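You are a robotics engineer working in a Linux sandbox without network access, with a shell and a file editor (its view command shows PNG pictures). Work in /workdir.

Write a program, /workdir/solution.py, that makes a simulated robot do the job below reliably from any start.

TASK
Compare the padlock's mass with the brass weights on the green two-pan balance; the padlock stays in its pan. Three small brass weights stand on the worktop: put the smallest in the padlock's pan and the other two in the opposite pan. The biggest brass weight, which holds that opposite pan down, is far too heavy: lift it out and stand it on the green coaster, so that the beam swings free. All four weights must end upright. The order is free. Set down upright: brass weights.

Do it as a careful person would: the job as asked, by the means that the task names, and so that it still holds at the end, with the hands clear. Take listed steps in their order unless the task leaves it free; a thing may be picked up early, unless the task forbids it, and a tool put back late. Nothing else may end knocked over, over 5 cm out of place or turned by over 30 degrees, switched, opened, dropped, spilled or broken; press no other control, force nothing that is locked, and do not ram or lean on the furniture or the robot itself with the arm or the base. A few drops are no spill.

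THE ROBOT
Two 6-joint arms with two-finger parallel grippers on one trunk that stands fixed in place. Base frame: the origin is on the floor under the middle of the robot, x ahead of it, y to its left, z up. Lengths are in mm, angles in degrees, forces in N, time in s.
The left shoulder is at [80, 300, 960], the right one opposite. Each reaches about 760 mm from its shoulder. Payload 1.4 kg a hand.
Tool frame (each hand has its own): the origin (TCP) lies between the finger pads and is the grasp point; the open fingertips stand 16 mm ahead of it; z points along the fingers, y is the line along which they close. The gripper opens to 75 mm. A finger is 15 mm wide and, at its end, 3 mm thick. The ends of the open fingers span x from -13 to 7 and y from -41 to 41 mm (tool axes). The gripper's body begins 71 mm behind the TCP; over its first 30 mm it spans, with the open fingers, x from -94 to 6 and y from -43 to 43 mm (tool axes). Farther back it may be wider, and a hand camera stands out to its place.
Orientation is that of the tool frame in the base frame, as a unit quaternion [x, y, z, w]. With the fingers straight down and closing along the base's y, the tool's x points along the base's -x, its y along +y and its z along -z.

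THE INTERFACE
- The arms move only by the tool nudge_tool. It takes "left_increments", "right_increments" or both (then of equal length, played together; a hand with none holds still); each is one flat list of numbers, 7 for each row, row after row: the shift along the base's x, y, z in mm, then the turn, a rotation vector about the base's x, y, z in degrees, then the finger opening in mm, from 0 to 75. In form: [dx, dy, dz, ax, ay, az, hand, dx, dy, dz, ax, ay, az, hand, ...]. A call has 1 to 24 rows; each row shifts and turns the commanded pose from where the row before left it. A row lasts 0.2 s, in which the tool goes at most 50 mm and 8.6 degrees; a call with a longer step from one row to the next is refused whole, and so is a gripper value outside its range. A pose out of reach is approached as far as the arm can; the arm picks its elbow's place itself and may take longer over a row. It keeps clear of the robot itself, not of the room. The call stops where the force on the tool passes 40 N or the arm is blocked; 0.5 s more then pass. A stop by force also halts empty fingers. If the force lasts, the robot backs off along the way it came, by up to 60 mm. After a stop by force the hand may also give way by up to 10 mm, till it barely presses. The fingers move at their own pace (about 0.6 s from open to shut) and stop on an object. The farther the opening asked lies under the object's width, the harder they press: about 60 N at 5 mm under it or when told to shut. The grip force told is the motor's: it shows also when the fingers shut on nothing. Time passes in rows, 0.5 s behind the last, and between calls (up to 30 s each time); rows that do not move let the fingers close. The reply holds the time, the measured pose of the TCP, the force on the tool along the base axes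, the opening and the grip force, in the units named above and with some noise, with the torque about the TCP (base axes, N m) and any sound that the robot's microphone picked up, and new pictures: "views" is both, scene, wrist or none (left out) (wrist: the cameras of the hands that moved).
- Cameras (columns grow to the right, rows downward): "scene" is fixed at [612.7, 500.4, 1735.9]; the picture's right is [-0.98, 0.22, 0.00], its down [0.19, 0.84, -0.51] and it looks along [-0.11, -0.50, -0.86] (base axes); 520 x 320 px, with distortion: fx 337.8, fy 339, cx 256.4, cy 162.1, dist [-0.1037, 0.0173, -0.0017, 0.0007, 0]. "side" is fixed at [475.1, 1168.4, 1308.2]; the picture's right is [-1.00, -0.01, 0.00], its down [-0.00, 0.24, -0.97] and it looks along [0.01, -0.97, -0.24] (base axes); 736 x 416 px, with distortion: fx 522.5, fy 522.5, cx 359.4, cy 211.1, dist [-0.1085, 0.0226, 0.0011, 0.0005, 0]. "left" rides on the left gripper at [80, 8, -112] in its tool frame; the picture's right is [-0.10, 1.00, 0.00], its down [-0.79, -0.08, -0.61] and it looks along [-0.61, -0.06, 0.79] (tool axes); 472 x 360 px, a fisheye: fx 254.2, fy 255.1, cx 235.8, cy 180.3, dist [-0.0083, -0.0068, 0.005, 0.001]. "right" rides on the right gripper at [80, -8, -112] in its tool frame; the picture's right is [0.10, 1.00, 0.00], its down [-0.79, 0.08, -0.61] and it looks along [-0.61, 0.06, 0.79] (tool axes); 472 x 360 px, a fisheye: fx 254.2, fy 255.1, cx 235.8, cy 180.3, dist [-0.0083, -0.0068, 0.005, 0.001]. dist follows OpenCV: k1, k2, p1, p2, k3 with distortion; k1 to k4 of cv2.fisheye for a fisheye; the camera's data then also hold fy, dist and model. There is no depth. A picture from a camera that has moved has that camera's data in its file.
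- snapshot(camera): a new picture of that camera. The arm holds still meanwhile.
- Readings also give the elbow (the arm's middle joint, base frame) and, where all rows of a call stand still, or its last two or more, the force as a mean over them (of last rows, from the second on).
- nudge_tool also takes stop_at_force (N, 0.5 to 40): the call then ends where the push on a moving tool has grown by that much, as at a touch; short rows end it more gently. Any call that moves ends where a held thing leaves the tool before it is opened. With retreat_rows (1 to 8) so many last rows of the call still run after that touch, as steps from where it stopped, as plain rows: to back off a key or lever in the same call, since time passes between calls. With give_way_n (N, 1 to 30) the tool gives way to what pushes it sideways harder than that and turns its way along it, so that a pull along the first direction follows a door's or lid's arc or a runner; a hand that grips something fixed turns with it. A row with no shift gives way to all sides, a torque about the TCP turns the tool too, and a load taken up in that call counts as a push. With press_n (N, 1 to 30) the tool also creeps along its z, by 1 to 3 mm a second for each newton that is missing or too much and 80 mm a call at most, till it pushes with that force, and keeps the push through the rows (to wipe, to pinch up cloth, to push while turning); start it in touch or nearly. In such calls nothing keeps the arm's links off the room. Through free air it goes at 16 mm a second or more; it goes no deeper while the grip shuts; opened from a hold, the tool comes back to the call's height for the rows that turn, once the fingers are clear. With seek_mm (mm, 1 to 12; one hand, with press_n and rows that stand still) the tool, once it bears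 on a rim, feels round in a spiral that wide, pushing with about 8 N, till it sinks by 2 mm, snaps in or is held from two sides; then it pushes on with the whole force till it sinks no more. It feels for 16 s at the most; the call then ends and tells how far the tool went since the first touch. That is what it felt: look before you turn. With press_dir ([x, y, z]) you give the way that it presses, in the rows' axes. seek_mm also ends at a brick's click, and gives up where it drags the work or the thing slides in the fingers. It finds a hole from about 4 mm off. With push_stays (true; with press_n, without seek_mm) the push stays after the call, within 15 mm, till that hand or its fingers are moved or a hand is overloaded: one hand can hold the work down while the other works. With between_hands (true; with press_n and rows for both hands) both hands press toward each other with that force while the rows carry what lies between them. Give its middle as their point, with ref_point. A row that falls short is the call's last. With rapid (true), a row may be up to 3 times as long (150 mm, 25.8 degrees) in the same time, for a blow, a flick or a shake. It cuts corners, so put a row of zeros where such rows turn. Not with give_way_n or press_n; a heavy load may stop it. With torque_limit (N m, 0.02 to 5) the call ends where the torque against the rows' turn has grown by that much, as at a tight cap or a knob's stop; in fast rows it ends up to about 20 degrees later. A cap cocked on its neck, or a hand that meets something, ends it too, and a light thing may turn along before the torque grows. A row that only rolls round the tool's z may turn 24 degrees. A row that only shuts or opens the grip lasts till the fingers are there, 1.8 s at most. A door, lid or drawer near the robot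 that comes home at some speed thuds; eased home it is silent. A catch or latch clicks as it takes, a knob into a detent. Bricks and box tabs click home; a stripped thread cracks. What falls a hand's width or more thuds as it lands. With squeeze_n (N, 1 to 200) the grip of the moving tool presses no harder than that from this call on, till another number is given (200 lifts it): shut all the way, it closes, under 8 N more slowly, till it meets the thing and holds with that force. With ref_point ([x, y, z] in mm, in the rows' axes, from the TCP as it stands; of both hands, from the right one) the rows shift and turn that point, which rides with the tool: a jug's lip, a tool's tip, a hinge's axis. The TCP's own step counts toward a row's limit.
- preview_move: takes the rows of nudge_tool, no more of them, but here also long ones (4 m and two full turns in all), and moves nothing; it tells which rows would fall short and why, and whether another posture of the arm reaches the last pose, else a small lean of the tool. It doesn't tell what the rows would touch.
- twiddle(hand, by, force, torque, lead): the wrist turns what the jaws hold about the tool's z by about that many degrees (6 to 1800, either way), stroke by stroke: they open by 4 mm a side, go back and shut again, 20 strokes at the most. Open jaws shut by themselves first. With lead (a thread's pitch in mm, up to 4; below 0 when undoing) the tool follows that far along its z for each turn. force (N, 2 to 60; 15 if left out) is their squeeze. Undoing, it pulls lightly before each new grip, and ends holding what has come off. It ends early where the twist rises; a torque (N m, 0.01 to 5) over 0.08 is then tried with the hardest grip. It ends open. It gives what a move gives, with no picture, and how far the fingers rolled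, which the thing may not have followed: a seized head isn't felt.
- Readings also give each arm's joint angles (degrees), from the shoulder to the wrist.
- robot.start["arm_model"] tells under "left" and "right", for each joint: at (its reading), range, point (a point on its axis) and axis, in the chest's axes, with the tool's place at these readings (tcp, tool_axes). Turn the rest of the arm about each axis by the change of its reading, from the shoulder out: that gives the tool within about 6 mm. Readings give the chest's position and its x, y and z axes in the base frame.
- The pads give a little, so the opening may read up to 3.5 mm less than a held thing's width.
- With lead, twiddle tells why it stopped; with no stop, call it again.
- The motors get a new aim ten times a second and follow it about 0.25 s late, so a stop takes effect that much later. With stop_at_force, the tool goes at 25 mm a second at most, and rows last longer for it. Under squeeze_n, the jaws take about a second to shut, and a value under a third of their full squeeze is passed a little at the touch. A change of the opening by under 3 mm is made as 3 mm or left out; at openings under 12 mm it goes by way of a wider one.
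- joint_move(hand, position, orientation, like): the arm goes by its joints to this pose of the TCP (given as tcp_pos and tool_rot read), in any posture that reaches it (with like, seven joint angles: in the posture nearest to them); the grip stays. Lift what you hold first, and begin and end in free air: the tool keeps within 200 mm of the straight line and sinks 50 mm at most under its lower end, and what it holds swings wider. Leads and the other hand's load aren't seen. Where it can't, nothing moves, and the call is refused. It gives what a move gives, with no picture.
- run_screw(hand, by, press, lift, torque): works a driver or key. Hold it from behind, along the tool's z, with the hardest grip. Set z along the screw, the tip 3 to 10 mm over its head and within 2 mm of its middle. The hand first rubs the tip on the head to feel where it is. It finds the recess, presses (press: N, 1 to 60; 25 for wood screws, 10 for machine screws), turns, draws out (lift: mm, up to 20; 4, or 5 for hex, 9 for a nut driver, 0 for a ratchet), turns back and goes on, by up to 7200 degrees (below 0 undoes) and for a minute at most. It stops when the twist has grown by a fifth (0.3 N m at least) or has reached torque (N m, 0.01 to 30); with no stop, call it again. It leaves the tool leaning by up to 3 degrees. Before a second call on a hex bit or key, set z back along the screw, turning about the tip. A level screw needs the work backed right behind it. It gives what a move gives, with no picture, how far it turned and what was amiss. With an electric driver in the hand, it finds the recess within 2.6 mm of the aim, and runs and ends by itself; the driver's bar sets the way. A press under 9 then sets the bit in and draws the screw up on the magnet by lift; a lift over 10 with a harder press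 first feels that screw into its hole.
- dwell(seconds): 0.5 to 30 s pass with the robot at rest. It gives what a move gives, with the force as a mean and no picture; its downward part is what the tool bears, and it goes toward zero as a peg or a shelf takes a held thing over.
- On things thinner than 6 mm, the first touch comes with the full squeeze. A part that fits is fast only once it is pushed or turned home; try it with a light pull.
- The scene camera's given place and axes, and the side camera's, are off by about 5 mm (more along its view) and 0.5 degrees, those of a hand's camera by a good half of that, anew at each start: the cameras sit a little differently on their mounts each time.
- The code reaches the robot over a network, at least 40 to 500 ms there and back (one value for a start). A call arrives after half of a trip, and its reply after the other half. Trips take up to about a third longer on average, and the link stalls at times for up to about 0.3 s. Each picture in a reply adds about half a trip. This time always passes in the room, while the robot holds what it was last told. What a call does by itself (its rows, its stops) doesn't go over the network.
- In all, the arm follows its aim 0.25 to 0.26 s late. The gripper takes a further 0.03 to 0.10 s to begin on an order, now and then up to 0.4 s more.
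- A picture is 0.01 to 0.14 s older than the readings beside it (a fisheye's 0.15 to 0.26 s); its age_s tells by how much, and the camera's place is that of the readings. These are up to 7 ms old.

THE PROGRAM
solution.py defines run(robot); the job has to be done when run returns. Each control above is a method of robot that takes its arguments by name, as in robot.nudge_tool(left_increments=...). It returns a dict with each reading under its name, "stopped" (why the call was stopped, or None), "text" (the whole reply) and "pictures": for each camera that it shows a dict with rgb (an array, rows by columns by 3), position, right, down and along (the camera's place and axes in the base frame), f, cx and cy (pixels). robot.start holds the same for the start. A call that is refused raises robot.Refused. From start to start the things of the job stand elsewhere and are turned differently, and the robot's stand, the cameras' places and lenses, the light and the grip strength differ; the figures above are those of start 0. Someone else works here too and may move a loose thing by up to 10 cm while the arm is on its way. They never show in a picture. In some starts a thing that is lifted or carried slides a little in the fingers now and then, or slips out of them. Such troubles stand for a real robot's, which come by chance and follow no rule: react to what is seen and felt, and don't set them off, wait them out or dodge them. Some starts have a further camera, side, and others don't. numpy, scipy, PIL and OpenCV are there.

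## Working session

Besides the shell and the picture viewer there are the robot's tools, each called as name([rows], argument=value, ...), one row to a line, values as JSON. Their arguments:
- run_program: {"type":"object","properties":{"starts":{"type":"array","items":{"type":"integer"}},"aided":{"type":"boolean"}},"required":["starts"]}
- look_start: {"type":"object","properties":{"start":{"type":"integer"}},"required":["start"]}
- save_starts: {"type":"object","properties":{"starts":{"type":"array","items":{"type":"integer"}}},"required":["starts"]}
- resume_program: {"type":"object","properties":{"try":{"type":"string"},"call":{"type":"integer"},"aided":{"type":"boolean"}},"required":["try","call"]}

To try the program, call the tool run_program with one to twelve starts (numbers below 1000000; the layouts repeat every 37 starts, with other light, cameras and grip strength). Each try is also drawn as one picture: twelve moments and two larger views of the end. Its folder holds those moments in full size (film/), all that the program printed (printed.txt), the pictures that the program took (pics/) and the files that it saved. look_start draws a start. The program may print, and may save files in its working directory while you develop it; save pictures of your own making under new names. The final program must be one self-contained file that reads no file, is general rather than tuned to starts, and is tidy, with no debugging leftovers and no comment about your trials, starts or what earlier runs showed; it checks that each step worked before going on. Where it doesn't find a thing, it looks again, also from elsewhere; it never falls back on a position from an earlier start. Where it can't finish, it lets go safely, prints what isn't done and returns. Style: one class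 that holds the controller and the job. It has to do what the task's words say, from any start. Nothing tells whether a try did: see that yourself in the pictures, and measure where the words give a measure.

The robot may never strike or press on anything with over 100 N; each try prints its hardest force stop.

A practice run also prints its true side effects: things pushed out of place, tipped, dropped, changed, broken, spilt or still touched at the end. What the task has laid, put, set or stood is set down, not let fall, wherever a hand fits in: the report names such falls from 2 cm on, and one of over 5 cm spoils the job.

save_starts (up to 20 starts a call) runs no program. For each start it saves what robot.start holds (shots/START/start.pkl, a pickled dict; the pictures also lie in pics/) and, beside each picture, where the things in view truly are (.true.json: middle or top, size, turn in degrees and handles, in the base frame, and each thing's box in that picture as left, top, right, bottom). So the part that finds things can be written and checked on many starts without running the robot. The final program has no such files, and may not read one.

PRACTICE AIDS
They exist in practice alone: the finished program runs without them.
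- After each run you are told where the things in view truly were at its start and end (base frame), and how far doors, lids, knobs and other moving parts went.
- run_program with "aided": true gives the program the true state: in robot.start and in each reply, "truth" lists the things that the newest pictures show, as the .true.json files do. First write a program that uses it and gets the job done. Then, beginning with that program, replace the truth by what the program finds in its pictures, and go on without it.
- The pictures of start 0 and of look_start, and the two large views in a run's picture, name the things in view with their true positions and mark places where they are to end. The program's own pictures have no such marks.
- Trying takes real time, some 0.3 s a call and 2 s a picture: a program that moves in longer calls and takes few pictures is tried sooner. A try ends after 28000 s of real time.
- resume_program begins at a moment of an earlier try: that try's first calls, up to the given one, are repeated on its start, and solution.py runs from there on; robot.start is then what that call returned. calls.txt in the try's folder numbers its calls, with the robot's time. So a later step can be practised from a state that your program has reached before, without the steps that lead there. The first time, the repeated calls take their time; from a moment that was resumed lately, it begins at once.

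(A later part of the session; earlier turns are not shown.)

```bash
cd /workdir && sed -n 470,930p src.py
```

```text
    def explain(self, view, blob):
        """The weight, if any, that best explains a brass patch, with how well and in what state."""
        middle = self.on_plane(view, blob.mean(0), WORKTOP + 10)[0]
        size = np.sqrt(len(blob)) * np.linalg.norm(middle - self.viewpoint(view)) / view.focal[0]
        middle = self.on_plane(view, blob.mean(0), WORKTOP + .47 * size)[0]
        local = (middle - np.r_[self.balance[:2], 0]) @ turn(self.balance[2] * UP)
        if not (9 < size < 60 and FRONT_EDGE - 20 < middle[0] < 820) or (abs(local[:2]) < [44, 140]).all():
            return []
        on_coaster = self.coaster is not None and np.linalg.norm(middle[:2] - self.coaster) < COASTER_RADIUS
        support = "coaster" if on_coaster else "worktop"
        foot = np.r_[middle[:2], self.level(support)]
        found = self.fit(view, lambda x: [moved(weight_solid(size + x[2]), foot + [*x[:2], 0])],
                         FIXED, [15, 15, size / 4], view.brass, (4, 3, 2, 1.5, 1.5))
        weight = min(self.weights, key=lambda w: abs(np.log(abs(size + found.x[2]) / w.size)))
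        options, good = [], found.good * found.shown
        if abs((size + found.x[2]) / weight.size - 1) < .11:
            options.append((weight, good, dict(on=support, place=foot[:2] + found.x[:2], lean=0)))
        for weight in self.weights:
            if weight.goal and weight.on is None and good < .85 and .7 < size / weight.size < 1.3:
                likeness, state = self.fit_rest([(view, blob)], weight, support)
                options.append((weight, likeness - .1, state))
        return sorted(options, key=lambda option: option[1])[-1:]

    def fit_rest(self, sights, weight, support):
        """The way of resting that best gives a weight its patch in each view, and how well."""
        best = -np.inf, None
        for lean, bearing in RESTS:
            state, scores = dict(on=support, lean=lean, bearing=bearing, fell=True), []
            height = np.vstack(self.solid(weight, place=np.zeros(2), **state)[:1]).mean(0)[2]
            for view, blob in sights:
                state["place"] = self.on_plane(view, blob.mean(0), height)[0, :2]
                scores.append(self.likeness(view, self.solid(weight, **state), blob))
            if np.mean(scores) > best[0]:
                best = np.mean(scores), state
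        return best

    def likeness(self, view, solid, blob):
        """How well a solid's silhouette matches a brass patch, given the patch's middle and area."""
        pieces = [self.project(view, piece) for piece in solid]
        middle, zoom = pieces[0].mean(0), 44 / np.ptp(np.vstack(pieces), axis=0).max()
        canvas = np.zeros((80, 80), np.uint8)
        for piece in pieces:
            corners = ((piece - middle) * zoom + 40).round().astype(np.int32)
            cv2.fillConvexPoly(canvas, cv2.convexHull(corners), 1)
        inside = np.argwhere(canvas)[:, ::-1]
        scale = np.sqrt(len(blob) / len(inside))
        spots = (np.indices(canvas.shape).T - inside.mean(0)) * scale + blob.mean(0)
        wrong = (self.sample(view.brass, spots) > .5) != canvas
        return 1 - wrong.sum() / len(inside) - max(0, abs(np.log(scale * zoom)) - .12)

    def patch_near(self, view, point, size):
        """The view with its brass patch of about this size that is nearest to point, if there is one."""
        scale, options = view.focal[0] / np.linalg.norm(point - self.viewpoint(view)), []
        for blob in self.blobs(view.brass * view.free > .5, .4 * (size * scale) ** 2):
            miss = np.linalg.norm(blob.mean(0) - self.project(view, point)) / scale
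            if miss < 45 and len(blob) < 2 * (size * scale) ** 2:
                options.append((miss, blob))
        return [(view, blob) for _, blob in sorted(options, key=lambda option: option[0])[:1]]

    def find_coaster(self, view):
        """The coaster is a green disc of its size on the worktop."""
        base = self.cover(view, self.balance_solids(self.balance)[0])
        for blob in self.blobs(view.green * view.free * (1 - base) > .5, 250)[:3]:
            points = self.on_plane(view, blob[::3], self.level("coaster"))
            middle, radius = cv2.minEnclosingCircle(points[:, :2].astype(np.float32))
            if not .7 < radius / COASTER_RADIUS < 1.4:
                continue
            disc = lathe((COASTER_RADIUS, 0), (COASTER_RADIUS, COASTER_HEIGHT)) + [*middle, WORKTOP]
            found = self.fit(view, lambda x: [[disc + x]], FIXED, [20, 20, 3], view.green, (10, 7, 4, 3, 2))
            if found.good > .45:
                self.coaster = middle + found.x[:2]
                return True
        return False

    def find_in_pan(self, view, weight, name):
        """Search the free part of a pan's floor for a standing weight."""
        middle, room = self.pan(name), PAN_FLOOR + 6 - weight.size / 2
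        steps = np.arange(-room, room, 1.5)
        shifts = grid(steps, steps, [0])
        taken = self.obstacles(weight)
        taken = taken[(taken[:, 2] > middle[2] + 1) & (taken[:, 2] < middle[2] + PAN_DEPTH)]
        gaps = KDTree(taken[:, :2]).query((middle + shifts)[:, :2])[0]
        shifts = shifts[(np.linalg.norm(shifts, axis=1) < room) & (gaps > weight.size / 2 - 4)]
        if not len(shifts):
            return False
        shift = self.search(view, [moved(weight_solid(weight.size), middle)], view.brass, shifts, loose=.7)
        found = self.fit(view, lambda x: [moved(weight_solid(weight.size), middle + shift + x)],
                         FIXED, [4, 4, 1], view.brass, (3, 2, 1.5), loose=.6)
        if found.good < .62 - weight.size / 220:
            return False
        vars(weight).update(on=name, place=(middle + shift + found.x)[:2], lean=0, fell=False)
        return True

    def find_padlock(self, views):
        """Search the raised pan, in several views at once, for the padlock lying flat and turned any way."""
        name, steps = max(PANS, key=self.level), np.arange(-28, 28.1, 2)
        middle, shifts, yaws = self.pan(name), grid(steps, steps, [0]), np.radians(range(0, 360, 10))
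        scores = []
        for view in views:
            inside = self.masked(view, cv2.erode(self.cover(view, [PAN_RIM + middle]), np.ones((9, 9))))
            solids = [moved(PADLOCK, middle, turn(yaw * UP)) for yaw in yaws]
            scores.append([self.scores(inside, [solid], view.brass, shifts, loose=1) for solid in solids])
        yaw, shift = np.unravel_index(np.sum(scores, axis=0).argmax(), (len(yaws), len(shifts)))
        if np.max(scores, axis=0)[yaw, shift] > .55:
            self.padlock = Record(on=name, place=(middle + shifts[shift])[:2], yaw=yaws[yaw])

    def brassiness(self, view, solid):
        """By how much more a solid's part of the picture is brass than its surroundings."""
        inside = self.cover(view, solid, 0) * view.free
        around = (self.cover(view, solid, 5) - self.cover(view, solid, 1)) * view.free
        return (view.brass * (inside / (inside.sum() + 1) - around / (around.sum() + 1))).sum()

    def track(self, view, weight, slack=8.):
        """Measure a weight near its noted place: whether it stands there, or None if that is hidden.

        The known height of its support tells the hand's height, which may be off by slack.
        """
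        eye, foot, loose, enough = self.viewpoint(view), self.foot(weight), .3, .45
        solid = self.solid(weight)
        if weight.on in PANS:
            middle, loose, enough = self.pan(weight.on), .6, .33
            wall = self.cover(view, [PAN + middle])
            if eye[2] > middle[2] + PAN_DEPTH:
                wall = wall * (1 - self.cover(view, [PAN_RIM + middle], margin=0))
                wall = wall * self.cover(view, [PAN[PAN @ (foot - eye) < 0] + middle])
            view = self.masked(view, 1 - wall)
        for other in self.weights:
            if other.on == weight.on and np.linalg.norm(self.foot(other) - eye) < np.linalg.norm(foot - eye):
                view = self.masked(view, 1 - self.cover(view, self.solid(other)))
        pixels = self.trace(view, [solid], self.outline(view, [solid]))[1]
        if eye[2] < WORKTOP + 4 or self.sample(view.free, pixels).mean() < .4:
            return None
        shift = self.search(view, [solid], view.brass, self.across(view, foot, 9, .75), loose)
        found = self.fit(view, lambda x: [moved(solid, shift + x)], FIXED, [6, 6, 6], view.brass,
                         (3, 3, 2, 1.5), loose)
        shift = shift + found.x
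        good = max(found.good, self.brassiness(view, moved(solid, shift)) - .25)
        if good < enough or abs(shift[2]) > slack or np.linalg.norm(shift) > slack + 10:
            return False
        self.correct(view, np.r_[-shift[2] * UP, 0, 0, 0])
        weight.place = weight.place + shift[:2]
        return True

    def measure_hold(self, view):
        """Measure how the held weight sits between the fingers."""
        hand = view.hand
        foot, axes = hand.hold
        solid = weight_solid(hand.held.size)
        own = Record(**{**vars(view), "free": np.ones_like(view.free)})

        def model(x, shift):
            in_hand = moved(solid, foot + x[:3], turn([0, x[3], 0]) @ axes)
            return [moved(in_hand, view.origin + shift, view.axes)]

        steps = np.arange(-12, 12.1, .5)
        shifts = np.outer(steps, view.axes @ axes[:, 2])
        shift = self.search(own, model(np.zeros(4), 0), view.brass, shifts, .4)
        found = self.fit(own, lambda x: model(x, shift), FIXED, [3, 1, 3, .06], view.brass,
                         (4, 3, 2, 1.5), loose=.5)
        if found.good > .4:
            hand.hold = foot + found.x[:3] + shift @ view.axes, turn([0, found.x[3], 0]) @ axes

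    # ------------------------------------------------------------------ the arms

    def read_pose(self, hand):
        return (np.array(self.reading[hand.name + "_tcp_pos"], float),
                Rotation.from_quat(self.reading[hand.name + "_tool_rot"]).as_matrix())

    def pose(self, hand):
        tcp, axes = self.read_pose(hand)
        return tcp + hand.shift, axes @ hand.skew

    def forward(self, hand, angles):
        """The tool's pose as read at these joint angles, and its Jacobian (turns at 200 mm)."""
        arm = self.robot.start["arm_model"][hand.name]
        axes, origin = np.eye(3), np.array(self.robot.start["chest position"], float)
        points, directions = [], []
        for joint, angle in zip(JOINTS, angles):
            point, axis = np.array(arm["point"][joint]), np.array(arm["axis"][joint])
            points.append(axes @ point + origin)
            directions.append(axes @ axis)
            swing = turn(axis * (angle - np.radians(arm["at"][joint])))
            origin, axes = origin + axes @ (point - swing @ point), axes @ swing
        tcp, directions = axes @ arm["tcp"] + origin, np.array(directions)
        jacobian = np.c_[np.cross(directions, tcp - points), 200 * directions].T
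        return tcp, axes @ np.array(arm["tool_axes"]).T, jacobian

    def inverse(self, hand, tcp, axes, angles):
        """Joint angles near the given ones at which this pose is read, or None."""
        for _ in range(16):
            now, now_axes, jacobian = self.forward(hand, angles)
            error = np.r_[tcp - now, 200 * turn_vector(axes @ now_axes.T)]
            if np.linalg.norm(error) < .03:
                return angles
            step = np.linalg.solve(jacobian.T @ jacobian + 4 * np.eye(6), jacobian.T @ error)
            angles = angles + step * min(1, .5 / abs(step).max())
        return None

    def angles(self, hand):
        """The joint angles that give the pose as it is read."""
        read = np.radians(self.reading[hand.name + "_joint angles"])[JOINTS]
        exact = self.inverse(hand, *self.read_pose(hand), read)
        return read if exact is None else exact

    def reaches(self, hand, tcp, axes):
        """Whether the arm reaches a pose with some stretch and joint range to spare."""
        arm = self.robot.start["arm_model"][hand.name]
        low, high = np.radians(arm["range"])[JOINTS].T
        tcp = tcp - hand.shift + 8 * unit(tcp - self.shoulder(hand))
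        angles = self.inverse(hand, tcp, axes @ hand.skew.T, np.radians(arm["at"])[JOINTS])
        return angles is not None and bool(((angles > low + .06) & (angles < high - .06)).all())

    def shoulder(self, hand):
        start = self.robot.start
        return np.add(start["chest position"], start["arm_model"][hand.name]["point"][0])

    def radial(self, hand, point):
        """The azimuth of a point as seen from a hand's shoulder."""
        return np.degrees(np.arctan2(*(point - self.shoulder(hand))[1::-1]))

    def send(self, hand, steps, **options):
        """Play rows of shifts and turns (radians); make sure that nothing was hit or lost.

        An arm that sags under the big weight may be called blocked; glide deals with that.
        """
        rows = [float(v) for step in steps for v in (*step[:3], *np.degrees(step[3:]), hand.opening)]
        self.reading = self.robot.nudge_tool(**{hand.name + "_increments": rows}, **options)
        weight, stopped = hand.held, self.reading["stopped"] or ""
        hand.command = hand.command + np.sum(steps, axis=0)[:3]
        if stopped:  # the command isn't known again until the hand has travelled freely
            hand.command = np.full(3, np.nan)
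        if weight and ("left the tool" in stopped or self.reading[hand.name + "_width"] < weight.size / 4):
            hand.held, hand.burden = None, 0.
            vars(weight).update(on=None, place=self.pose(hand)[0][:2], fell=True)
            raise RuntimeError(f"the {weight.grams} g weight slipped out")
        sagging = "blocked" in stopped and weight and weight.grams == 500
        if stopped and not sagging and "left the tool" not in stopped:
            raise RuntimeError(f"the {hand.name} arm was {stopped}")

    def eases_off(self, hand):
        """An empty hand far behind its command presses on something: ease that, and say so."""
        strain = hand.command - self.read_pose(hand)[0]
        pressing = not hand.held and np.linalg.norm(strain) > 19
        if pressing:
            excess = strain - 9 * unit(strain)
            self.send(hand, [np.r_[-excess / 3, 0, 0, 0]] * 3 + [np.zeros(6)])
        return pressing

    def set_fingers(self, hand, opening):
        hand.opening = float(opening)
        self.send(hand, np.zeros((2, 6)))

    def aim(self, hand, angles, lag, burden):
        """The pose to command for these joint angles, with burden newtons hanging on the tool."""
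        sag = self.forward(hand, angles)[2][2] * burden / STIFFNESS
        return self.forward(hand, angles + lag + sag)[:2]

    def glide(self, hand, route, speed, bearing=True, lead=4.):
        """Eased straight moves through the poses of a route, in one call.

        Each joint's aim leads by its play and its sag.  The first leg takes up or gives off the load.
        """
        burden = hand.held.grams * .00981 if hand.held and bearing else 0.
        poses = [self.read_pose(hand)] * 2 + [(tcp - hand.shift, axes @ hand.skew.T) for tcp, axes in route]
        legs = [(*a, b[0] - a[0], turn_vector(b[1] @ a[1].T)) for a, b in zip(poses, poses[1:])]
        counts = np.array([1.5 * max(np.linalg.norm(shift) / speed, np.linalg.norm(swing) / .1, .01)
                           for _, _, shift, swing in legs])
        counts[0] = 1.2 * abs(burden - hand.burden)
        counts = np.ceil(counts * min(1, (23 - len(legs)) / max(counts.sum(), 1))).astype(int)
        first = angles = self.angles(hand)
        lag, steps, borne = hand.lag, [], hand.burden
        aim = self.aim(hand, angles, lag, borne)
        for (start, start_axes, shift, swing), count in zip(legs, counts):
            for share in (1 - np.cos(np.linspace(0, np.pi, count + 1)[1:])) / 2:
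                ahead = self.inverse(hand, start + share * shift, turn(share * swing) @ start_axes, angles)
                if ahead is None:
                    raise RuntimeError(f"a pose is out of the {hand.name} arm's reach")
                lag, angles = np.clip(lag + lead * (ahead - angles), -PLAY, PLAY), ahead
                before, aim = aim, self.aim(hand, angles, lag, borne + share * (burden - borne))
                steps.append(np.r_[aim[0] - before[0], turn_vector(aim[1] @ before[1].T)])
            borne = burden
        hand.parked, hand.lag, hand.burden = False, lag, burden
        self.send(hand, steps + [np.zeros(6)] * 2)
        if self.reading["stopped"]:  # the command lost its lead: the arm sinks, or a support takes the load
            self.send(hand, np.zeros((4, 6)))
            give = (self.forward(hand, angles)[2][2] ** 2 / STIFFNESS).sum()
            hand.burden = np.clip((poses[-1][0] - self.read_pose(hand)[0])[2] / give, 0, burden)
            return False
        got = self.angles(hand)
        rest = np.clip(lag + angles - got, -PLAY, PLAY)
        dragged = (abs(got - first) > np.radians(.15)) & ((got - first) * lag > 0)
        hand.lag = np.where(dragged, np.sign(lag) * np.maximum(abs(lag), abs(rest)), rest)
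        return True

    def move(self, hand, tcp, axes, speed=25.):
        """Go straight to a pose, at up to speed mm a row; corrections stop short, as joints overshoot."""
        for tolerance, lead, short in ((7, 4, 0), (11, .7, .3), (15, .7, .5)):
            goal = tcp + short * (self.pose(hand)[0] - tcp)
            halted = not self.glide(hand, [(goal, axes)], speed, lead=lead)
            if halted or np.linalg.norm(self.pose(hand)[0] - tcp) < tolerance:
                return
            if self.eases_off(hand):
                break
        raise RuntimeError(f"the {hand.name} hand doesn't get where it is sent")

    def trim(self, hand, tcp, tolerance):
        """Take out a small position error, mostly by the wrist and by joints that need not reverse.

        Returns False if something is in the way.
        """
        for _ in range(4):
            error = tcp - self.pose(hand)[0]
            if np.linalg.norm(error) < tolerance:
                break
            error = error * min(1, 6 / np.linalg.norm(error))
            full = self.forward(hand, self.angles(hand))[2]
            jacobian, ease = full[:3], np.array([1, .36, .36, 4, 4, 0])
            change = ease * (jacobian.T @ np.linalg.solve(jacobian * ease @ jacobian.T, error))
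            ease = ease * np.where(change * hand.lag < 0, .25, 1)
            damped = jacobian * ease @ jacobian.T + 100 * np.eye(3)
            change = ease * (jacobian.T @ np.linalg.solve(damped, error))
            lag = np.clip(hand.lag, -FINE_PLAY, FINE_PLAY)
            hand.lag = np.clip(lag + change, -FINE_PLAY, FINE_PLAY)
            step = full @ (change + hand.lag - lag) / [2, 2, 2, 400, 400, 400]
            self.send(hand, [step, step, np.zeros(6)])
            if self.eases_off(hand):
                return False
        return True

    # ------------------------------------------------------------------ planning

    @staticmethod
    def load(hand):
        """The solid of the held weight, if any, in the tool frame."""
        return moved(weight_solid(hand.held.size), *hand.hold) if hand.held else []

    def obstacles(self, without=None):
        """Points on everything near the work, but for one weight."""
        if self.balance is None:
            return np.zeros((1, 3))
        frame = np.vstack([grid(np.linspace(-44, 44, 9), np.linspace(-140, 140, 25), [27]),
                           grid([-20, 20], [-8, 8], [40, 55, 70]),
                           grid([0, 20], np.linspace(-24, 24, 7), np.linspace(75, 135, 7))])
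        clouds = moved([frame], np.r_[self.balance[:2], WORKTOP], turn(self.balance[2] * UP))
        pan = lathe((PAN_RADIUS, PAN_DEPTH), (58, 4), (PAN_FLOOR, -6), count=60)
        clouds += [pan + self.pan(name) for name in PANS]
        if self.padlock:
            box = grid(np.linspace(-20, 20, 8), np.linspace(-31, 31, 11), [2, 8, 15])
            clouds += moved([box], self.foot(self.padlock), turn(self.padlock.yaw * UP))
        for weight in self.weights:
            if weight is not without and weight.on not in (None, "hand"):
                rings = np.array([(.5, .1), (.5, .45), (.5, .76), (.3, 1.03), (.2, 1.16)]) * weight.size
                clouds += moved([lathe(*rings, count=14)], *self.frame(weight))
        return np.vstack(clouds)

    @staticmethod
    def envelope(hand, width, load=()):
        """The faces of a hand's convex pieces and the corners of its camera, in the tool frame."""
        camera = ball(16) + [85, 8 * hand.side, -118]
        stalk = grid([0, 85], [-5, 5], [-124, -114]) + [0, 6 * hand.side, 0]
        fingers = finger_solid(width, FINGER_BOUNDS)
        pieces = fingers + [HAND_BODY, camera, stalk] + [piece[::4] for piece in load]
        faces = [np.unique(ConvexHull(piece).equations.round(3), axis=0) for piece in pieces]
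        firsts = np.cumsum([0] + [len(group) for group in faces[:-1]])
        return Record(faces=np.vstack(faces), firsts=firsts, camera=camera)

    @staticmethod
    def clearance(envelope, obstacles, poses, too_little=-np.inf):
        """The least room that a hand has in these poses; below zero it collides."""
        room = 40.
        for tcp, axes in poses:
            if room < too_little:
                break
            local = (obstacles - tcp) @ axes
            local = local[(abs(local - [0, 0, -70]) < [135, 100, 140]).all(1)]
            if len(local):
                beyond = local @ envelope.faces[:, :3].T + envelope.faces[:, 3]
                room = min(room, np.maximum.reduceat(beyond, envelope.firsts, axis=1).min())
            camera = envelope.camera @ axes.T + tcp
            room = min(room, np.maximum(camera[:, 2] - WORKTOP + 6, FRONT_EDGE - 14 - camera[:, 0]).min())
        return room

    def grip_pose(self, weight, foot, stance, height=0.):
        """The pose with the fingertips' lowest corner low on a weight's body, or height up the ramp."""
        axes, ahead = tool_axes(stance.tilt, stance.azimuth), heading(stance.azimuth)
        beyond = .25 * (weight.size - 13) - max(0, 40 - stance.tilt) / 6
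        above = (.3 + stance.higher + weight.lean / 700) * weight.size - 2
        corner = foot + above * UP + beyond * ahead
        return corner - axes @ [5.5, 0, 15.7] + self.ramp(stance, height), axes

    def screened(self, weight, foot, azimuth):
        """Whether another weight hides foot from a hand that comes along azimuth."""
        others = [other for other in self.weights if other is not weight and other.on == "worktop"]
        offsets = [(self.foot(other) - foot) @ turn(np.radians(azimuth) * UP) for other in others]
        return any(-150 < ahead < 0 and abs(aside) < 18 and up == 0 for ahead, aside, up in offsets)

    def stances(self, hand, weight, foot, tilts, gap, rise=0., higher=0.):
        """For each tilt, the best way to hold a weight at foot, with its merit: mainly the room."""
        obstacles, best = self.obstacles(weight), {}
        empty = self.envelope(hand, weight.size + gap)
        radial = self.radial(hand, foot)
        for tilt in tilts:
            straight = Record(tilt=tilt, azimuth=radial, slope=0, higher=higher)
            tcp, axes = self.grip_pose(weight, foot, straight)
            if not self.reaches(hand, tcp + rise * UP, axes):
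                continue
            body = moved(weight_solid(weight.size)[:1], (foot + 6 * UP - tcp) @ axes, axes.T)
            loaded, to_beat = self.envelope(hand, weight.size, body), -10
            for aside, slope in product(ASIDES, (.5, 1.2)):
                stance = Record(tilt=tilt, azimuth=radial + aside, slope=slope, higher=higher)
                cost = abs(aside) / 18 + slope / 2 + 70 * higher ** 2
                cost += 3 * self.screened(weight, foot, stance.azimuth)
                if self.lies(weight) and weight.lean < 180:
                    cost += (abs((stance.azimuth - weight.bearing + 90) % 180 - 90) / 9) ** 2
                if 12 - cost <= to_beat:
                    continue
                ramp = [self.grip_pose(weight, foot, stance, height) for height in (0, 10, 22, 38, 58, 80)]
                room = self.clearance(empty, obstacles, ramp, to_beat + cost)
                if room - cost <= to_beat:
                    continue
                stance.merit = min(room, 12, self.clearance(loaded, obstacles, ramp[1:4])) - cost
                tcp, axes = ramp[0]
                way_out = rise * UP + self.ramp(stance, RAMP[1 if rise else 0], foot)
                extremes = [ramp[-1][0], tcp + max(rise, 15) * UP, tcp + way_out]
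                if stance.merit > to_beat and all(self.reaches(hand, point, axes) for point in extremes):
                    best[tilt], to_beat = stance, stance.merit
        return best

    def spots(self, hand, weight, support):
        """Places to stand a weight on a support, each with a cost."""
        if support == "coaster":
            return [(0, np.r_[self.coaster, self.level(support)])]
        if support == "worktop":  # where both hands reach; to be righted, where this one reaches best
            places = grid([FRONT_EDGE + 47, FRONT_EDGE + 77], range(-325, 326, 25), [WORKTOP])
            costs = ((places[:, 1] - 270 * hand.side * (weight.lean > 0)) / 90) ** 2
            others = [other.place for other in self.weights if other.on == "worktop"]
            others += [self.coaster + [0, aside] for aside in (-30, 30)]
            costs += [max(0, 11 - np.linalg.norm(others - place[:2], axis=1).min() / 10) for place in places]
            return [(costs[k], places[k]) for k in np.argsort(costs)[:3]]
        radius = min(27, PAN_FLOOR - 8 - weight.size / 2)
        leave_room = sum(w.goal == support for w in self.undone()) > 1
        bearings = (75, 285, 100, 260) if leave_room else (180, 215, 145, 250, 110, 290, 70)
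        facing = -15 * PANS[support]
        return [(k / 4, self.pan(support) + radius * heading(facing + bearing * PANS[support]))
                for k, bearing in enumerate(bearings)]

    def plan_grip(self, hand, weight, tilts):
        """For each tilt, the best grip; short of room or reach, a standing weight is taken higher up."""
        best = {}
        for higher in (0, .17, .33):
            grips = self.stances(hand, weight, self.foot(weight), tilts, GRIP_GAP, self.rise(weight), higher)
            best.update({tilt: grip for tilt, grip in grips.items()
                         if tilt not in best or grip.merit > best[tilt].merit})
            if weight.lean or any(grip.merit > 3 for grip in best.values()):
                break
        return best

    def plan_setting(self, hand, weight, support, tilts):
        """For each tilt, the best stance and spot at which a hand can stand a weight on a support."""
        best = {}
        for cost, foot in self.spots(hand, weight, support):
```

```bash
cd /workdir && sed -n 930,1371p src.py
```

```text
        for cost, foot in self.spots(hand, weight, support):
            open_tilts = [tilt for tilt in tilts if tilt not in best or best[tilt].merit < 9 - cost]
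            for tilt, stance in self.stances(hand, weight, foot, open_tilts, RELEASE_GAP).items():
                stance.merit, stance.place, stance.on = stance.merit - cost, foot[:2], support
                if tilt not in best or stance.merit > best[tilt].merit:
                    best[tilt] = stance
        return best

    @staticmethod
    def grip_cost(hand, weight, grip):
        """What speaks against a grip besides its room: a poor view of the weight, and failed tries."""
        if weight.on in PANS:
            blind = 6 * (PANS[weight.on] != hand.side)
        else:
            blind = max(0, grip.tilt - 56) / 4
        return blind + 2 * sum(name == hand.name and abs(tilt - grip.tilt) < 6 for name, tilt in weight.tried)

    def trips(self, hand, weight, grips, settings):
        """The merit, hand, grip and support of each trip that keeps the weight nearly upright."""
        trips = []
        for grip, setting in product(grips.values(), settings.values()):
            lean = abs(setting.tilt - grip.tilt)
            merit = min(grip.merit, setting.merit) + (grip.merit + setting.merit - 24) / 5
            merit -= self.grip_cost(hand, weight, grip) + lean / 8 + grip.tilt / 100
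            trips += [(merit, hand, grip, setting.on)] * (lean <= 12)
        return trips

    def plan(self, weight):
        """The hand, grip and support for a weight's next trip, by way of the worktop if need be.

        A detour is worth no more than the best setting at the goal, to which it has to lead.
        """
        tilts, trips, merits = [40, 44, 48, *range(52, 64, 2), *range(64, 81, 4)], [], []
        grips = [(hand, self.plan_grip(hand, weight, tilts)) for hand in self.hands]
        for hand, own in grips:
            settings = self.plan_setting(hand, weight, weight.goal, tilts)
            merits += [setting.merit for setting in settings.values()]
            trips += self.trips(hand, weight, own, settings)
        for hand, own in grips:
            if own and merits and all(trip[0] < max(merits) - DETOUR for trip in trips):
                detours = self.trips(hand, weight, own, self.plan_setting(hand, weight, "worktop", tilts))
                trips += [(min(merit, max(merits)) - DETOUR, *rest) for merit, *rest in detours]
        if not trips:
            raise RuntimeError(f"neither hand reaches the {weight.grams} g weight and its place")
        return max(trips, key=lambda trip: trip[0])[1:]

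    def plan_righting(self, weight):
        """The hand and grip that can turn a fallen weight farthest toward upright."""
        options = []
        for hand in self.hands:
            for grip in self.plan_grip(hand, weight, range(*TILT_RANGE, 4)).values():
                upright = grip.tilt + weight.lean * np.sign(heading(grip.azimuth) @ heading(weight.bearing))
                lean = abs((upright - self.nearest_tilt(upright) + 180) % 360 - 180)
                cost = self.grip_cost(hand, weight, grip) + np.clip(lean, 24, 44) / 2 + max(0, lean - 100) / 4
                options.append((grip.merit - cost, hand, grip, "worktop"))
        if not options:
            raise RuntimeError(f"neither hand can pick up the fallen {weight.grams} g weight")
        return max(options, key=lambda option: option[0])[1:]

    @staticmethod
    def nearest_tilt(tilt):
        return np.clip((tilt + 130) % 360 - 130, *TILT_RANGE)

    def rise(self, weight):
        """How far a weight has to go straight up; a pan follows it to its upper stop."""
        follows = PAN_LEVEL + PAN_TRAVEL - self.level(weight.on) if weight.on in PANS else 0
        return 6 + follows

    def in_lane(self, hand, tcp, lane):
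        """The nearest point within a lane on the level line from tcp toward the shoulder."""
        ahead = (tcp - self.shoulder(hand)) * [1, 1, 0]
        return tcp - ahead * (tcp[0] - np.clip(tcp[0], *lane)) / ahead[0]

    @staticmethod
    def ramp(stance, height, place=None):
        """The offset at height up a stance's ramp; a load to or from place stays over the worktop."""
        room = np.inf if place is None else max(0, place[0] - FRONT_EDGE - 42)
        return height * (UP - min(stance.slope, room / RAMP[0]) * heading(stance.azimuth))

    def travel(self, hand, tcp, axes):
        """Go to a pose, drawing back from the balance on the way where that is needed."""
        start, end = self.pose(hand), (tcp, axes)
        height, detours = max(start[0][2], tcp[2]), [(0, [])]
        for cost, lane in [(0, LOAD_LANE), (6, FREE_LANE)] if hand.held else [(0, FREE_LANE)]:
            a, b = [(np.r_[self.in_lane(hand, point, lane)[:2], height], frame)
                    for point, frame in (start, end)]
            detours += [(cost + 2, [a]), (cost + 2, [b]), (cost + 4, [a, b])]
        envelope = self.envelope(hand, max(hand.opening, self.reading[hand.name + "_width"]), self.load(hand))
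        obstacles, best = self.obstacles(), None
        for cost, stops in detours:
            route = [start, *stops, end]
            poses = [(a + share * (b - a), turn(share * turn_vector(b_axes @ a_axes.T)) @ a_axes)
                     for (a, a_axes), (b, b_axes) in zip(route, route[1:])
                     for share in np.linspace(.1, 1, 10)]
            room = min(self.clearance(envelope, obstacles, poses), 25) - cost
            if (best is None or room > best[0]) and all(self.reaches(hand, *pose) for pose in poses[4:-1:5]):
                best = room, route
        if best is None:
            raise RuntimeError(f"the {hand.name} hand has no way to its next pose")
        for pose in best[1][1:]:
            self.move(hand, *pose, speed=20 if hand.held else 30)
        if not hand.held:
            hand.command = self.aim(hand, self.angles(hand), hand.lag, 0)[0]

    # ------------------------------------------------------------------ the job

    def park(self, hand):
        if not hand.parked:
            self.travel(hand, np.array([370., 350 * hand.side, 1050]), tool_axes(35, 8 * hand.side))
            hand.parked = True

    def take_turn(self, hand):
        """Get the other hand out of this one's way."""
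        for other in self.hands:
            if other is not hand:
                self.park(other)

    def missing(self, weights):
        """What is still to be found in order to move these weights safely.

        That includes the big weight for as long as the pan opposite the padlock is down.
        """
        names = [name for name in ("balance", "coaster", "padlock") if getattr(self, name) is None]
        held_down = bool(names) or self.level(self.padlock.on) > PAN_LEVEL + PAN_TRAVEL / 2
        return names + [f"{weight.grams} g weight" for weight in self.weights
                        if weight.on is None and (weight in weights or weight.grams == 500 and held_down)]

    def look_from(self, hand, lookout):
        """Take a registered picture from a lookout, or from as near to it as the arm reaches."""
        x, y, z, tilt, azimuth = lookout
        tcp, axes = np.array([x, y * hand.side, z], float), tool_axes(tilt, azimuth * hand.side)
        lower = (tcp - step * np.array([1, 0, 1]) for step in range(0, 50, 8))
        self.travel(hand, next((point for point in lower if self.reaches(hand, point, axes)), tcp), axes)
        hand.registered = False
        return self.look(hand, swinging=tilt > 40)

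    def survey(self, weights):
        """Look over the worktop with both hands, and from further places while something is missing."""
        high_views = []
        for lookouts in LOOKOUTS:
            for hand in self.hands:
                self.take_turn(hand)
                views = [self.look_from(hand, lookout) for lookout in lookouts]
                for view in views:
                    if view.registered:
                        hand.surveyed = True
                        self.scan_worktop(view)
                if views[0].registered:
                    self.scan_pan(views[0], hand.name + " pan")
                    high_views.append(views[0])
                    if self.padlock is None and len(high_views) > 1:
                        self.find_padlock(high_views)
                sought = self.weights if lookouts is LOOKOUTS[0] and hand is self.hands[0] else weights
                if not self.missing(sought) and all(each.surveyed for each in self.hands):
                    return
            if not any(hand.registered for hand in self.hands):
                self.balance, self.padlock, high_views = None, None, []
            elif self.presume_in_pans() and not self.missing(weights):
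                return
        for weight in weights:
            weight.turns += 3
        lacking = self.missing(weights) or ["the balance from both hands"]
        raise RuntimeError("not found: " + ", ".join(lacking))

    def scan_pan(self, view, name):
        """Seek in a pan the lost weights that were last near it; at first, the big one if it is down."""
        for weight in self.weights:
            if weight.place is None:
                near = self.level(name) < PAN_LEVEL
            else:
                near = np.linalg.norm(weight.place - self.pan(name)[:2]) < 2 * PAN_RADIUS
            if weight.on is None and weight.aloft and near:
                self.find_in_pan(view, weight, name)

    def presume_in_pans(self):
        """Brass on brass is hard to see: a weight stood in its pan and found nowhere else counts as there.

        The beam checks that at the end.  Returns the weights concerned.
        """
        unseen = [weight for weight in self.weights
                  if weight.on is None and weight.aloft and weight.goal in PANS and not weight.fell
                  and np.linalg.norm(weight.place - self.pan(weight.goal)[:2]) < PAN_FLOOR]
        for weight in unseen:
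            weight.on = weight.goal
        return unseen

    def examine(self, weight):
        """Tell from two close views how a weight that fell has come to rest."""
        foot = self.foot(weight)
        hand = min(self.hands, key=lambda h: np.linalg.norm(foot - self.shoulder(h)))
        self.take_turn(hand)
        self.set_fingers(hand, 75)
        sights = []
        for aside, height in ((-28, 80), (28, 110)):
            axes = tool_axes(40, self.radial(hand, foot) + aside)
            self.travel(hand, self.in_lane(hand, foot + height * UP, FREE_LANE), axes)
            sights += self.patch_near(self.look(hand), foot + weight.size / 2 * UP, weight.size)
        likeness, state = self.fit_rest(sights, weight, weight.on) if sights else (0, None)
        if likeness < .65:
            weight.on = None
            raise RuntimeError(f"it isn't clear how the {weight.grams} g weight has landed")
        vars(weight).update(state, fell=False)

    def sight(self, hand, weight, high):
        """Look at the weight to be picked up; if it is gone from its place, see where it went."""
        view, noted = self.look(hand) if high else self.glance(hand), weight.place
        unsure = high and weight.on not in PANS and (weight.lean or not view.registered)
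        if high and weight.on in PANS and view.registered:
            self.find_in_pan(view, weight, weight.on)
        elif unsure:
            shifts = grid(range(-14, 15), range(-14, 15), [0])
            weight.place = noted + self.search(view, [self.solid(weight)], view.brass, shifts)[:2]
        elif high and weight.on not in PANS:
            self.scan_worktop(view)
        shifted = weight.on and np.linalg.norm(weight.place - noted) >= 20
        if weight.on and not shifted and self.track(view, weight, 15 if unsure else 8) is not False:
            return
        if not shifted:
            weight.on = None
        raise RuntimeError(f"the {weight.grams} g weight is not where it was")

    def approach(self, hand, weight, stance):
        """Bring the open fingers round a weight, looking at it on the way."""
        self.take_turn(hand)
        self.set_fingers(hand, weight.size + GRIP_GAP)
        self.travel(hand, *self.grip_pose(weight, self.foot(weight), stance, RAMP[0]))
        self.sight(hand, weight, high=True)
        stance = self.plan_grip(hand, weight, [stance.tilt]).get(stance.tilt, stance)
        hand.way_out = stance
        for height in RAMP[1:-1]:
            self.move(hand, *self.grip_pose(weight, self.foot(weight), stance, height), speed=15)
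            self.sight(hand, weight, high=False)
        self.move(hand, *self.grip_pose(weight, self.foot(weight), stance, 2), speed=8)
        spare, tolerances = 0., [1, 1, 1.5, 2.5]
        while tolerances:
            tolerance = tolerances.pop(0)
            self.sight(hand, weight, high=False)
            target = self.grip_pose(weight, self.foot(weight), stance)[0] + spare * UP
            error = (self.pose(hand)[0] - target) @ turn(np.radians(stance.azimuth) * UP)
            if np.linalg.norm(error / [2.5, 2, 1.6]) < tolerance * weight.size ** .5 / 4:
                return
            if tolerances and not self.trim(hand, target, 1.2):  # the fingertips are down on the support
                spare = np.clip(spare + (self.pose(hand)[0] - target)[2], 0, 4)
                tolerances = tolerances[1:] or tolerances
        raise RuntimeError(f"the fingers don't get round the {weight.grams} g weight")

    def lift(self, hand, weight):
        """Grip the weight between the open fingers and take it up and clear of the balance."""
        foot, rise, in_pan = self.foot(weight), self.rise(weight), weight.on in PANS
        self.set_fingers(hand, 0)
        most = 1.3 * weight.size if weight.lean else weight.size + 1.5
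        if not weight.size - 4.2 < self.reading[hand.name + "_width"] < most:
            weight.on = None
            self.set_fingers(hand, weight.size + GRIP_GAP)
            raise RuntimeError(f"the fingers didn't close on the {weight.grams} g weight")
        tcp, axes = self.pose(hand)
        azimuth = hand.way_out.azimuth
        weight.bearing = azimuth + 180 * (heading(azimuth) @ heading(weight.bearing) < 0)
        base, weight_axes = self.frame(weight)
        hand.hold = (base - tcp) @ axes * [1, 0, 1], axes.T @ weight_axes
        hand.held, weight.on, weight.aloft = weight, "hand", True
        raised = tcp + (rise + 4) * UP
        route = [raised, raised + self.ramp(hand.way_out, RAMP[1], foot)]
        route += [self.in_lane(hand, route[1], LOAD_LANE)] * in_pan
        self.move(hand, raised, axes, speed=5)
        self.glide(hand, [(point, axes) for point in route], speed=18 if in_pan else 12)
        hand.way_out = None

    def withdraw(self, hand, height):
        """Back out along the ramp on which the hand came in, if it is still on it."""
        if hand.way_out:
            tcp, axes = self.pose(hand)
            stance, hand.way_out = hand.way_out, None
            self.move(hand, tcp + self.ramp(stance, height, tcp if hand.held else None), axes, speed=12)

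    def setting_pose(self, hand, stance, height):
        """The pose that brings the held weight's lowest point to its spot, or height up the ramp."""
        axes, (foot, _) = tool_axes(stance.tilt, stance.azimuth), hand.hold
        lowest = (np.vstack(self.load(hand)) @ axes[2]).min()
        tcp = np.r_[stance.place - (axes @ foot)[:2], self.level(stance.on) - lowest]
        return tcp + self.ramp(stance, height, stance.place), axes

    def choose_setting(self, hand, support):
        """The stance that sets the held weight down most safely and nearly upright."""
        up = hand.hold[1][:, 2]
        upright = self.nearest_tilt(np.degrees(np.arctan2(-up[0], -up[2])))
        tilts = np.unique(np.clip(upright + np.array([0, 4, -4, 8, -8, 12, 16, 20]), *TILT_RANGE))
        settings = self.plan_setting(hand, hand.held, support, tilts)
        if not settings:
            raise RuntimeError(f"the {hand.name} hand can't set the weight on the {support}")
        return max(settings.values(), key=lambda s: s.merit - abs(s.tilt - upright) / 6)

    def put(self, hand, support):
        """Stand the held weight on a support, let go, back out and see that it stands."""
        weight = hand.held
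        self.measure_hold(self.look(hand, True) if self.pose(hand)[0][2] > PAN_LEVEL else self.glance(hand))
        stance = self.choose_setting(hand, support)
        for _ in range(4):
            self.travel(hand, *self.setting_pose(hand, stance, RAMP[0]))
            view, noted = self.look(hand, swinging=support in PANS), stance.place
            self.measure_hold(view)
            if view.registered:
                self.scan_worktop(view)
            stance = self.choose_setting(hand, support)
            if np.linalg.norm(stance.place - noted) < 20 and (view.registered or support not in PANS):
                break
        else:
            raise RuntimeError(f"no clear sight of the {support}")
        hand.way_out = stance
        self.move(hand, *self.setting_pose(hand, stance, RAMP[1]), speed=15)
        self.measure_hold(self.look(hand) if support in PANS else self.glance(hand))
        target, axes = self.setting_pose(hand, stance, 0)
        self.move(hand, target + 11 * UP, axes, speed=10)
        if support in PANS:
            self.trim(hand, target + 10 * UP, 2.5)
        self.lower(hand, target, axes, support)
        tcp, axes = self.pose(hand)
        weight.on, weight.place = support, (tcp + axes @ hand.hold[0])[:2]
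        hand.held, hand.burden = None, 0.
        self.set_fingers(hand, max(weight.size, self.reading[hand.name + "_width"]) + RELEASE_GAP)
        self.move(hand, self.pose(hand)[0] + 10 * UP, axes, speed=6)
        if weight.lean:  # it is left to settle, and is then examined
            weight.fell = True
            return self.withdraw(hand, RAMP[0])
        for height in (RAMP[1], 16, 16):
            hand.way_out = stance
            self.withdraw(hand, height)
            if self.track(self.look(hand, True) if support in PANS else self.glance(hand), weight):
                return
        weight.on = None
        raise RuntimeError(f"the {weight.grams} g weight doesn't stand where it was put")

    def lower(self, hand, target, axes, support):
        """Ease the held weight down until a firm support stops it, or a raised pan gives a little."""
        yields = support in PANS and self.level(support) > PAN_LEVEL - PAN_TRAVEL + 5
        self.glide(hand, [(target + UP, axes)], speed=4)
        if not yields:
            self.glide(hand, [], speed=4, bearing=False)
        behind = 0.
        for _ in range(10):
            height = self.pose(hand)[0][2]
            if behind > 5 or height < target[2] - (2 if yields else 12):
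                return
            self.send(hand, [np.r_[-1.5 * UP, 0, 0, 0]] * 2 + [np.zeros(6)])
            behind = max(0, behind + 3 - 1.3 * (height - self.pose(hand)[0][2]))

    def recover(self):
        """Bring the hands clear after a failed step, standing a held weight on the worktop first."""
        for hand in self.hands:
            self.attempt(self.withdraw, hand, 70)
            if hand.held:
                self.attempt(self.put, hand, "worktop")
                self.attempt(self.withdraw, hand, 70)
            if hand.held:
                self.let_go(hand)

    def let_go(self, hand):
        """The last resort for a weight still held: lower it onto the front of the worktop and open."""
        tcp, axes = self.pose(hand)
        lowest = (np.vstack(self.load(hand)) @ axes[2]).min()
        target = np.r_[self.in_lane(hand, tcp, FREE_LANE)[:2], WORKTOP - lowest]
        self.travel(hand, target + 11 * UP, axes)
        self.lower(hand, target, axes, "worktop")
        hand.held.on, hand.held, hand.burden = None, None, 0.
        self.set_fingers(hand, 75)
        self.move(hand, target + RAMP[0] * UP, axes)

    def prepare(self):
        """Raise the hands above the worktop and seek the balance in the fixed cameras' pictures."""
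        for hand in self.hands:
            tcp, _ = self.pose(hand)
            self.move(hand, np.r_[tcp[:2], WORKTOP + 75], tool_axes(15, 0))
        for name in ("scene", "side"):
            if self.balance is None and name in self.robot.start["pictures"]:
                self.find_balance(self.new_view(self.robot.start["pictures"][name]))

    def undone(self):
        """The weights not known to stand upright in their places."""
        return [weight for weight in self.weights
                if weight.on is None or weight.on != weight.goal or weight.lean or weight.fell]

    def carry(self, weight):
        """Take a weight to its place, or as far toward it as one hand can."""
        self.recover()
        if self.missing(self.weights):
            self.survey([weight])
        opposite, = set(PANS) - {self.padlock.on}
        for each in self.weights:
            each.goal = {500: "coaster", 20: self.padlock.on}.get(each.grams, opposite)
        if weight.fell:
            self.examine(weight)
        if weight.on != weight.goal or weight.lean:
            hand, grip, support = self.plan_righting(weight) if weight.lean else self.plan(weight)
            weight.tried.append((hand.name, grip.tilt))
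            self.approach(hand, weight, grip)
            weight.tried.pop()
            self.lift(hand, weight)
            self.put(hand, support)

    def attempt(self, step, *arguments):
        """Whether a step went through; a refused call or an unusable picture also counts as its failure."""
        try:
            step(*arguments)
        except (RuntimeError, ValueError, cv2.error, self.robot.Refused) as trouble:
            print(f"Trouble: {trouble}.")
            return False
        return True

    def inspect(self):
        """Look over the finished work: a level beam vouches for the pans, else each weight must be seen."""
        unseen = list(self.weights)
        for hand in self.hands:
            self.take_turn(hand)
            for lookout in LOOKOUTS[0]:
                view = self.look_from(hand, lookout)
                if view.registered:
                    level = abs(self.balance[3]) < PAN_TRAVEL / 2
                    self.scan_worktop(view)
                    unseen = [weight for weight in unseen if weight.on
                              and not (level and weight.on in PANS or self.track(view, weight))]
                if not unseen:
                    return
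        for weight in unseen:
            weight.on, weight.fell = None, True

    def run(self):
        """Work through the weights; one that gives trouble waits for the others and is then tried again."""
        self.attempt(self.prepare)
        while any(weight.turns < 12 for weight in self.undone()):
            weight = min(self.undone(), key=lambda w: w.turns // 4)
            weight.turns += 1
            if self.attempt(self.carry, weight) and not self.undone():
                self.attempt(self.inspect)
        self.attempt(self.recover)
        for hand in self.hands:
            self.attempt(self.park, hand)
        for weight in self.undone():
            print(f"Not done: the {weight.grams} g weight is not seen standing in its place.")


def run(robot):
    Weighing(robot).run()
```

```bash
cd /workdir && cp src.py solution.py && python3 -c "import ast;ast.parse(open('solution.py').read())" && awk 'length>110' solution.py | wc -l && grep -nE "truth|open\(|pickle|imwrite|savez|runs/" solution.py; md5sum solution.py
```

```text
0
e5a277e03aa9d1fbf890f4c6831cb19c  solution.py
```

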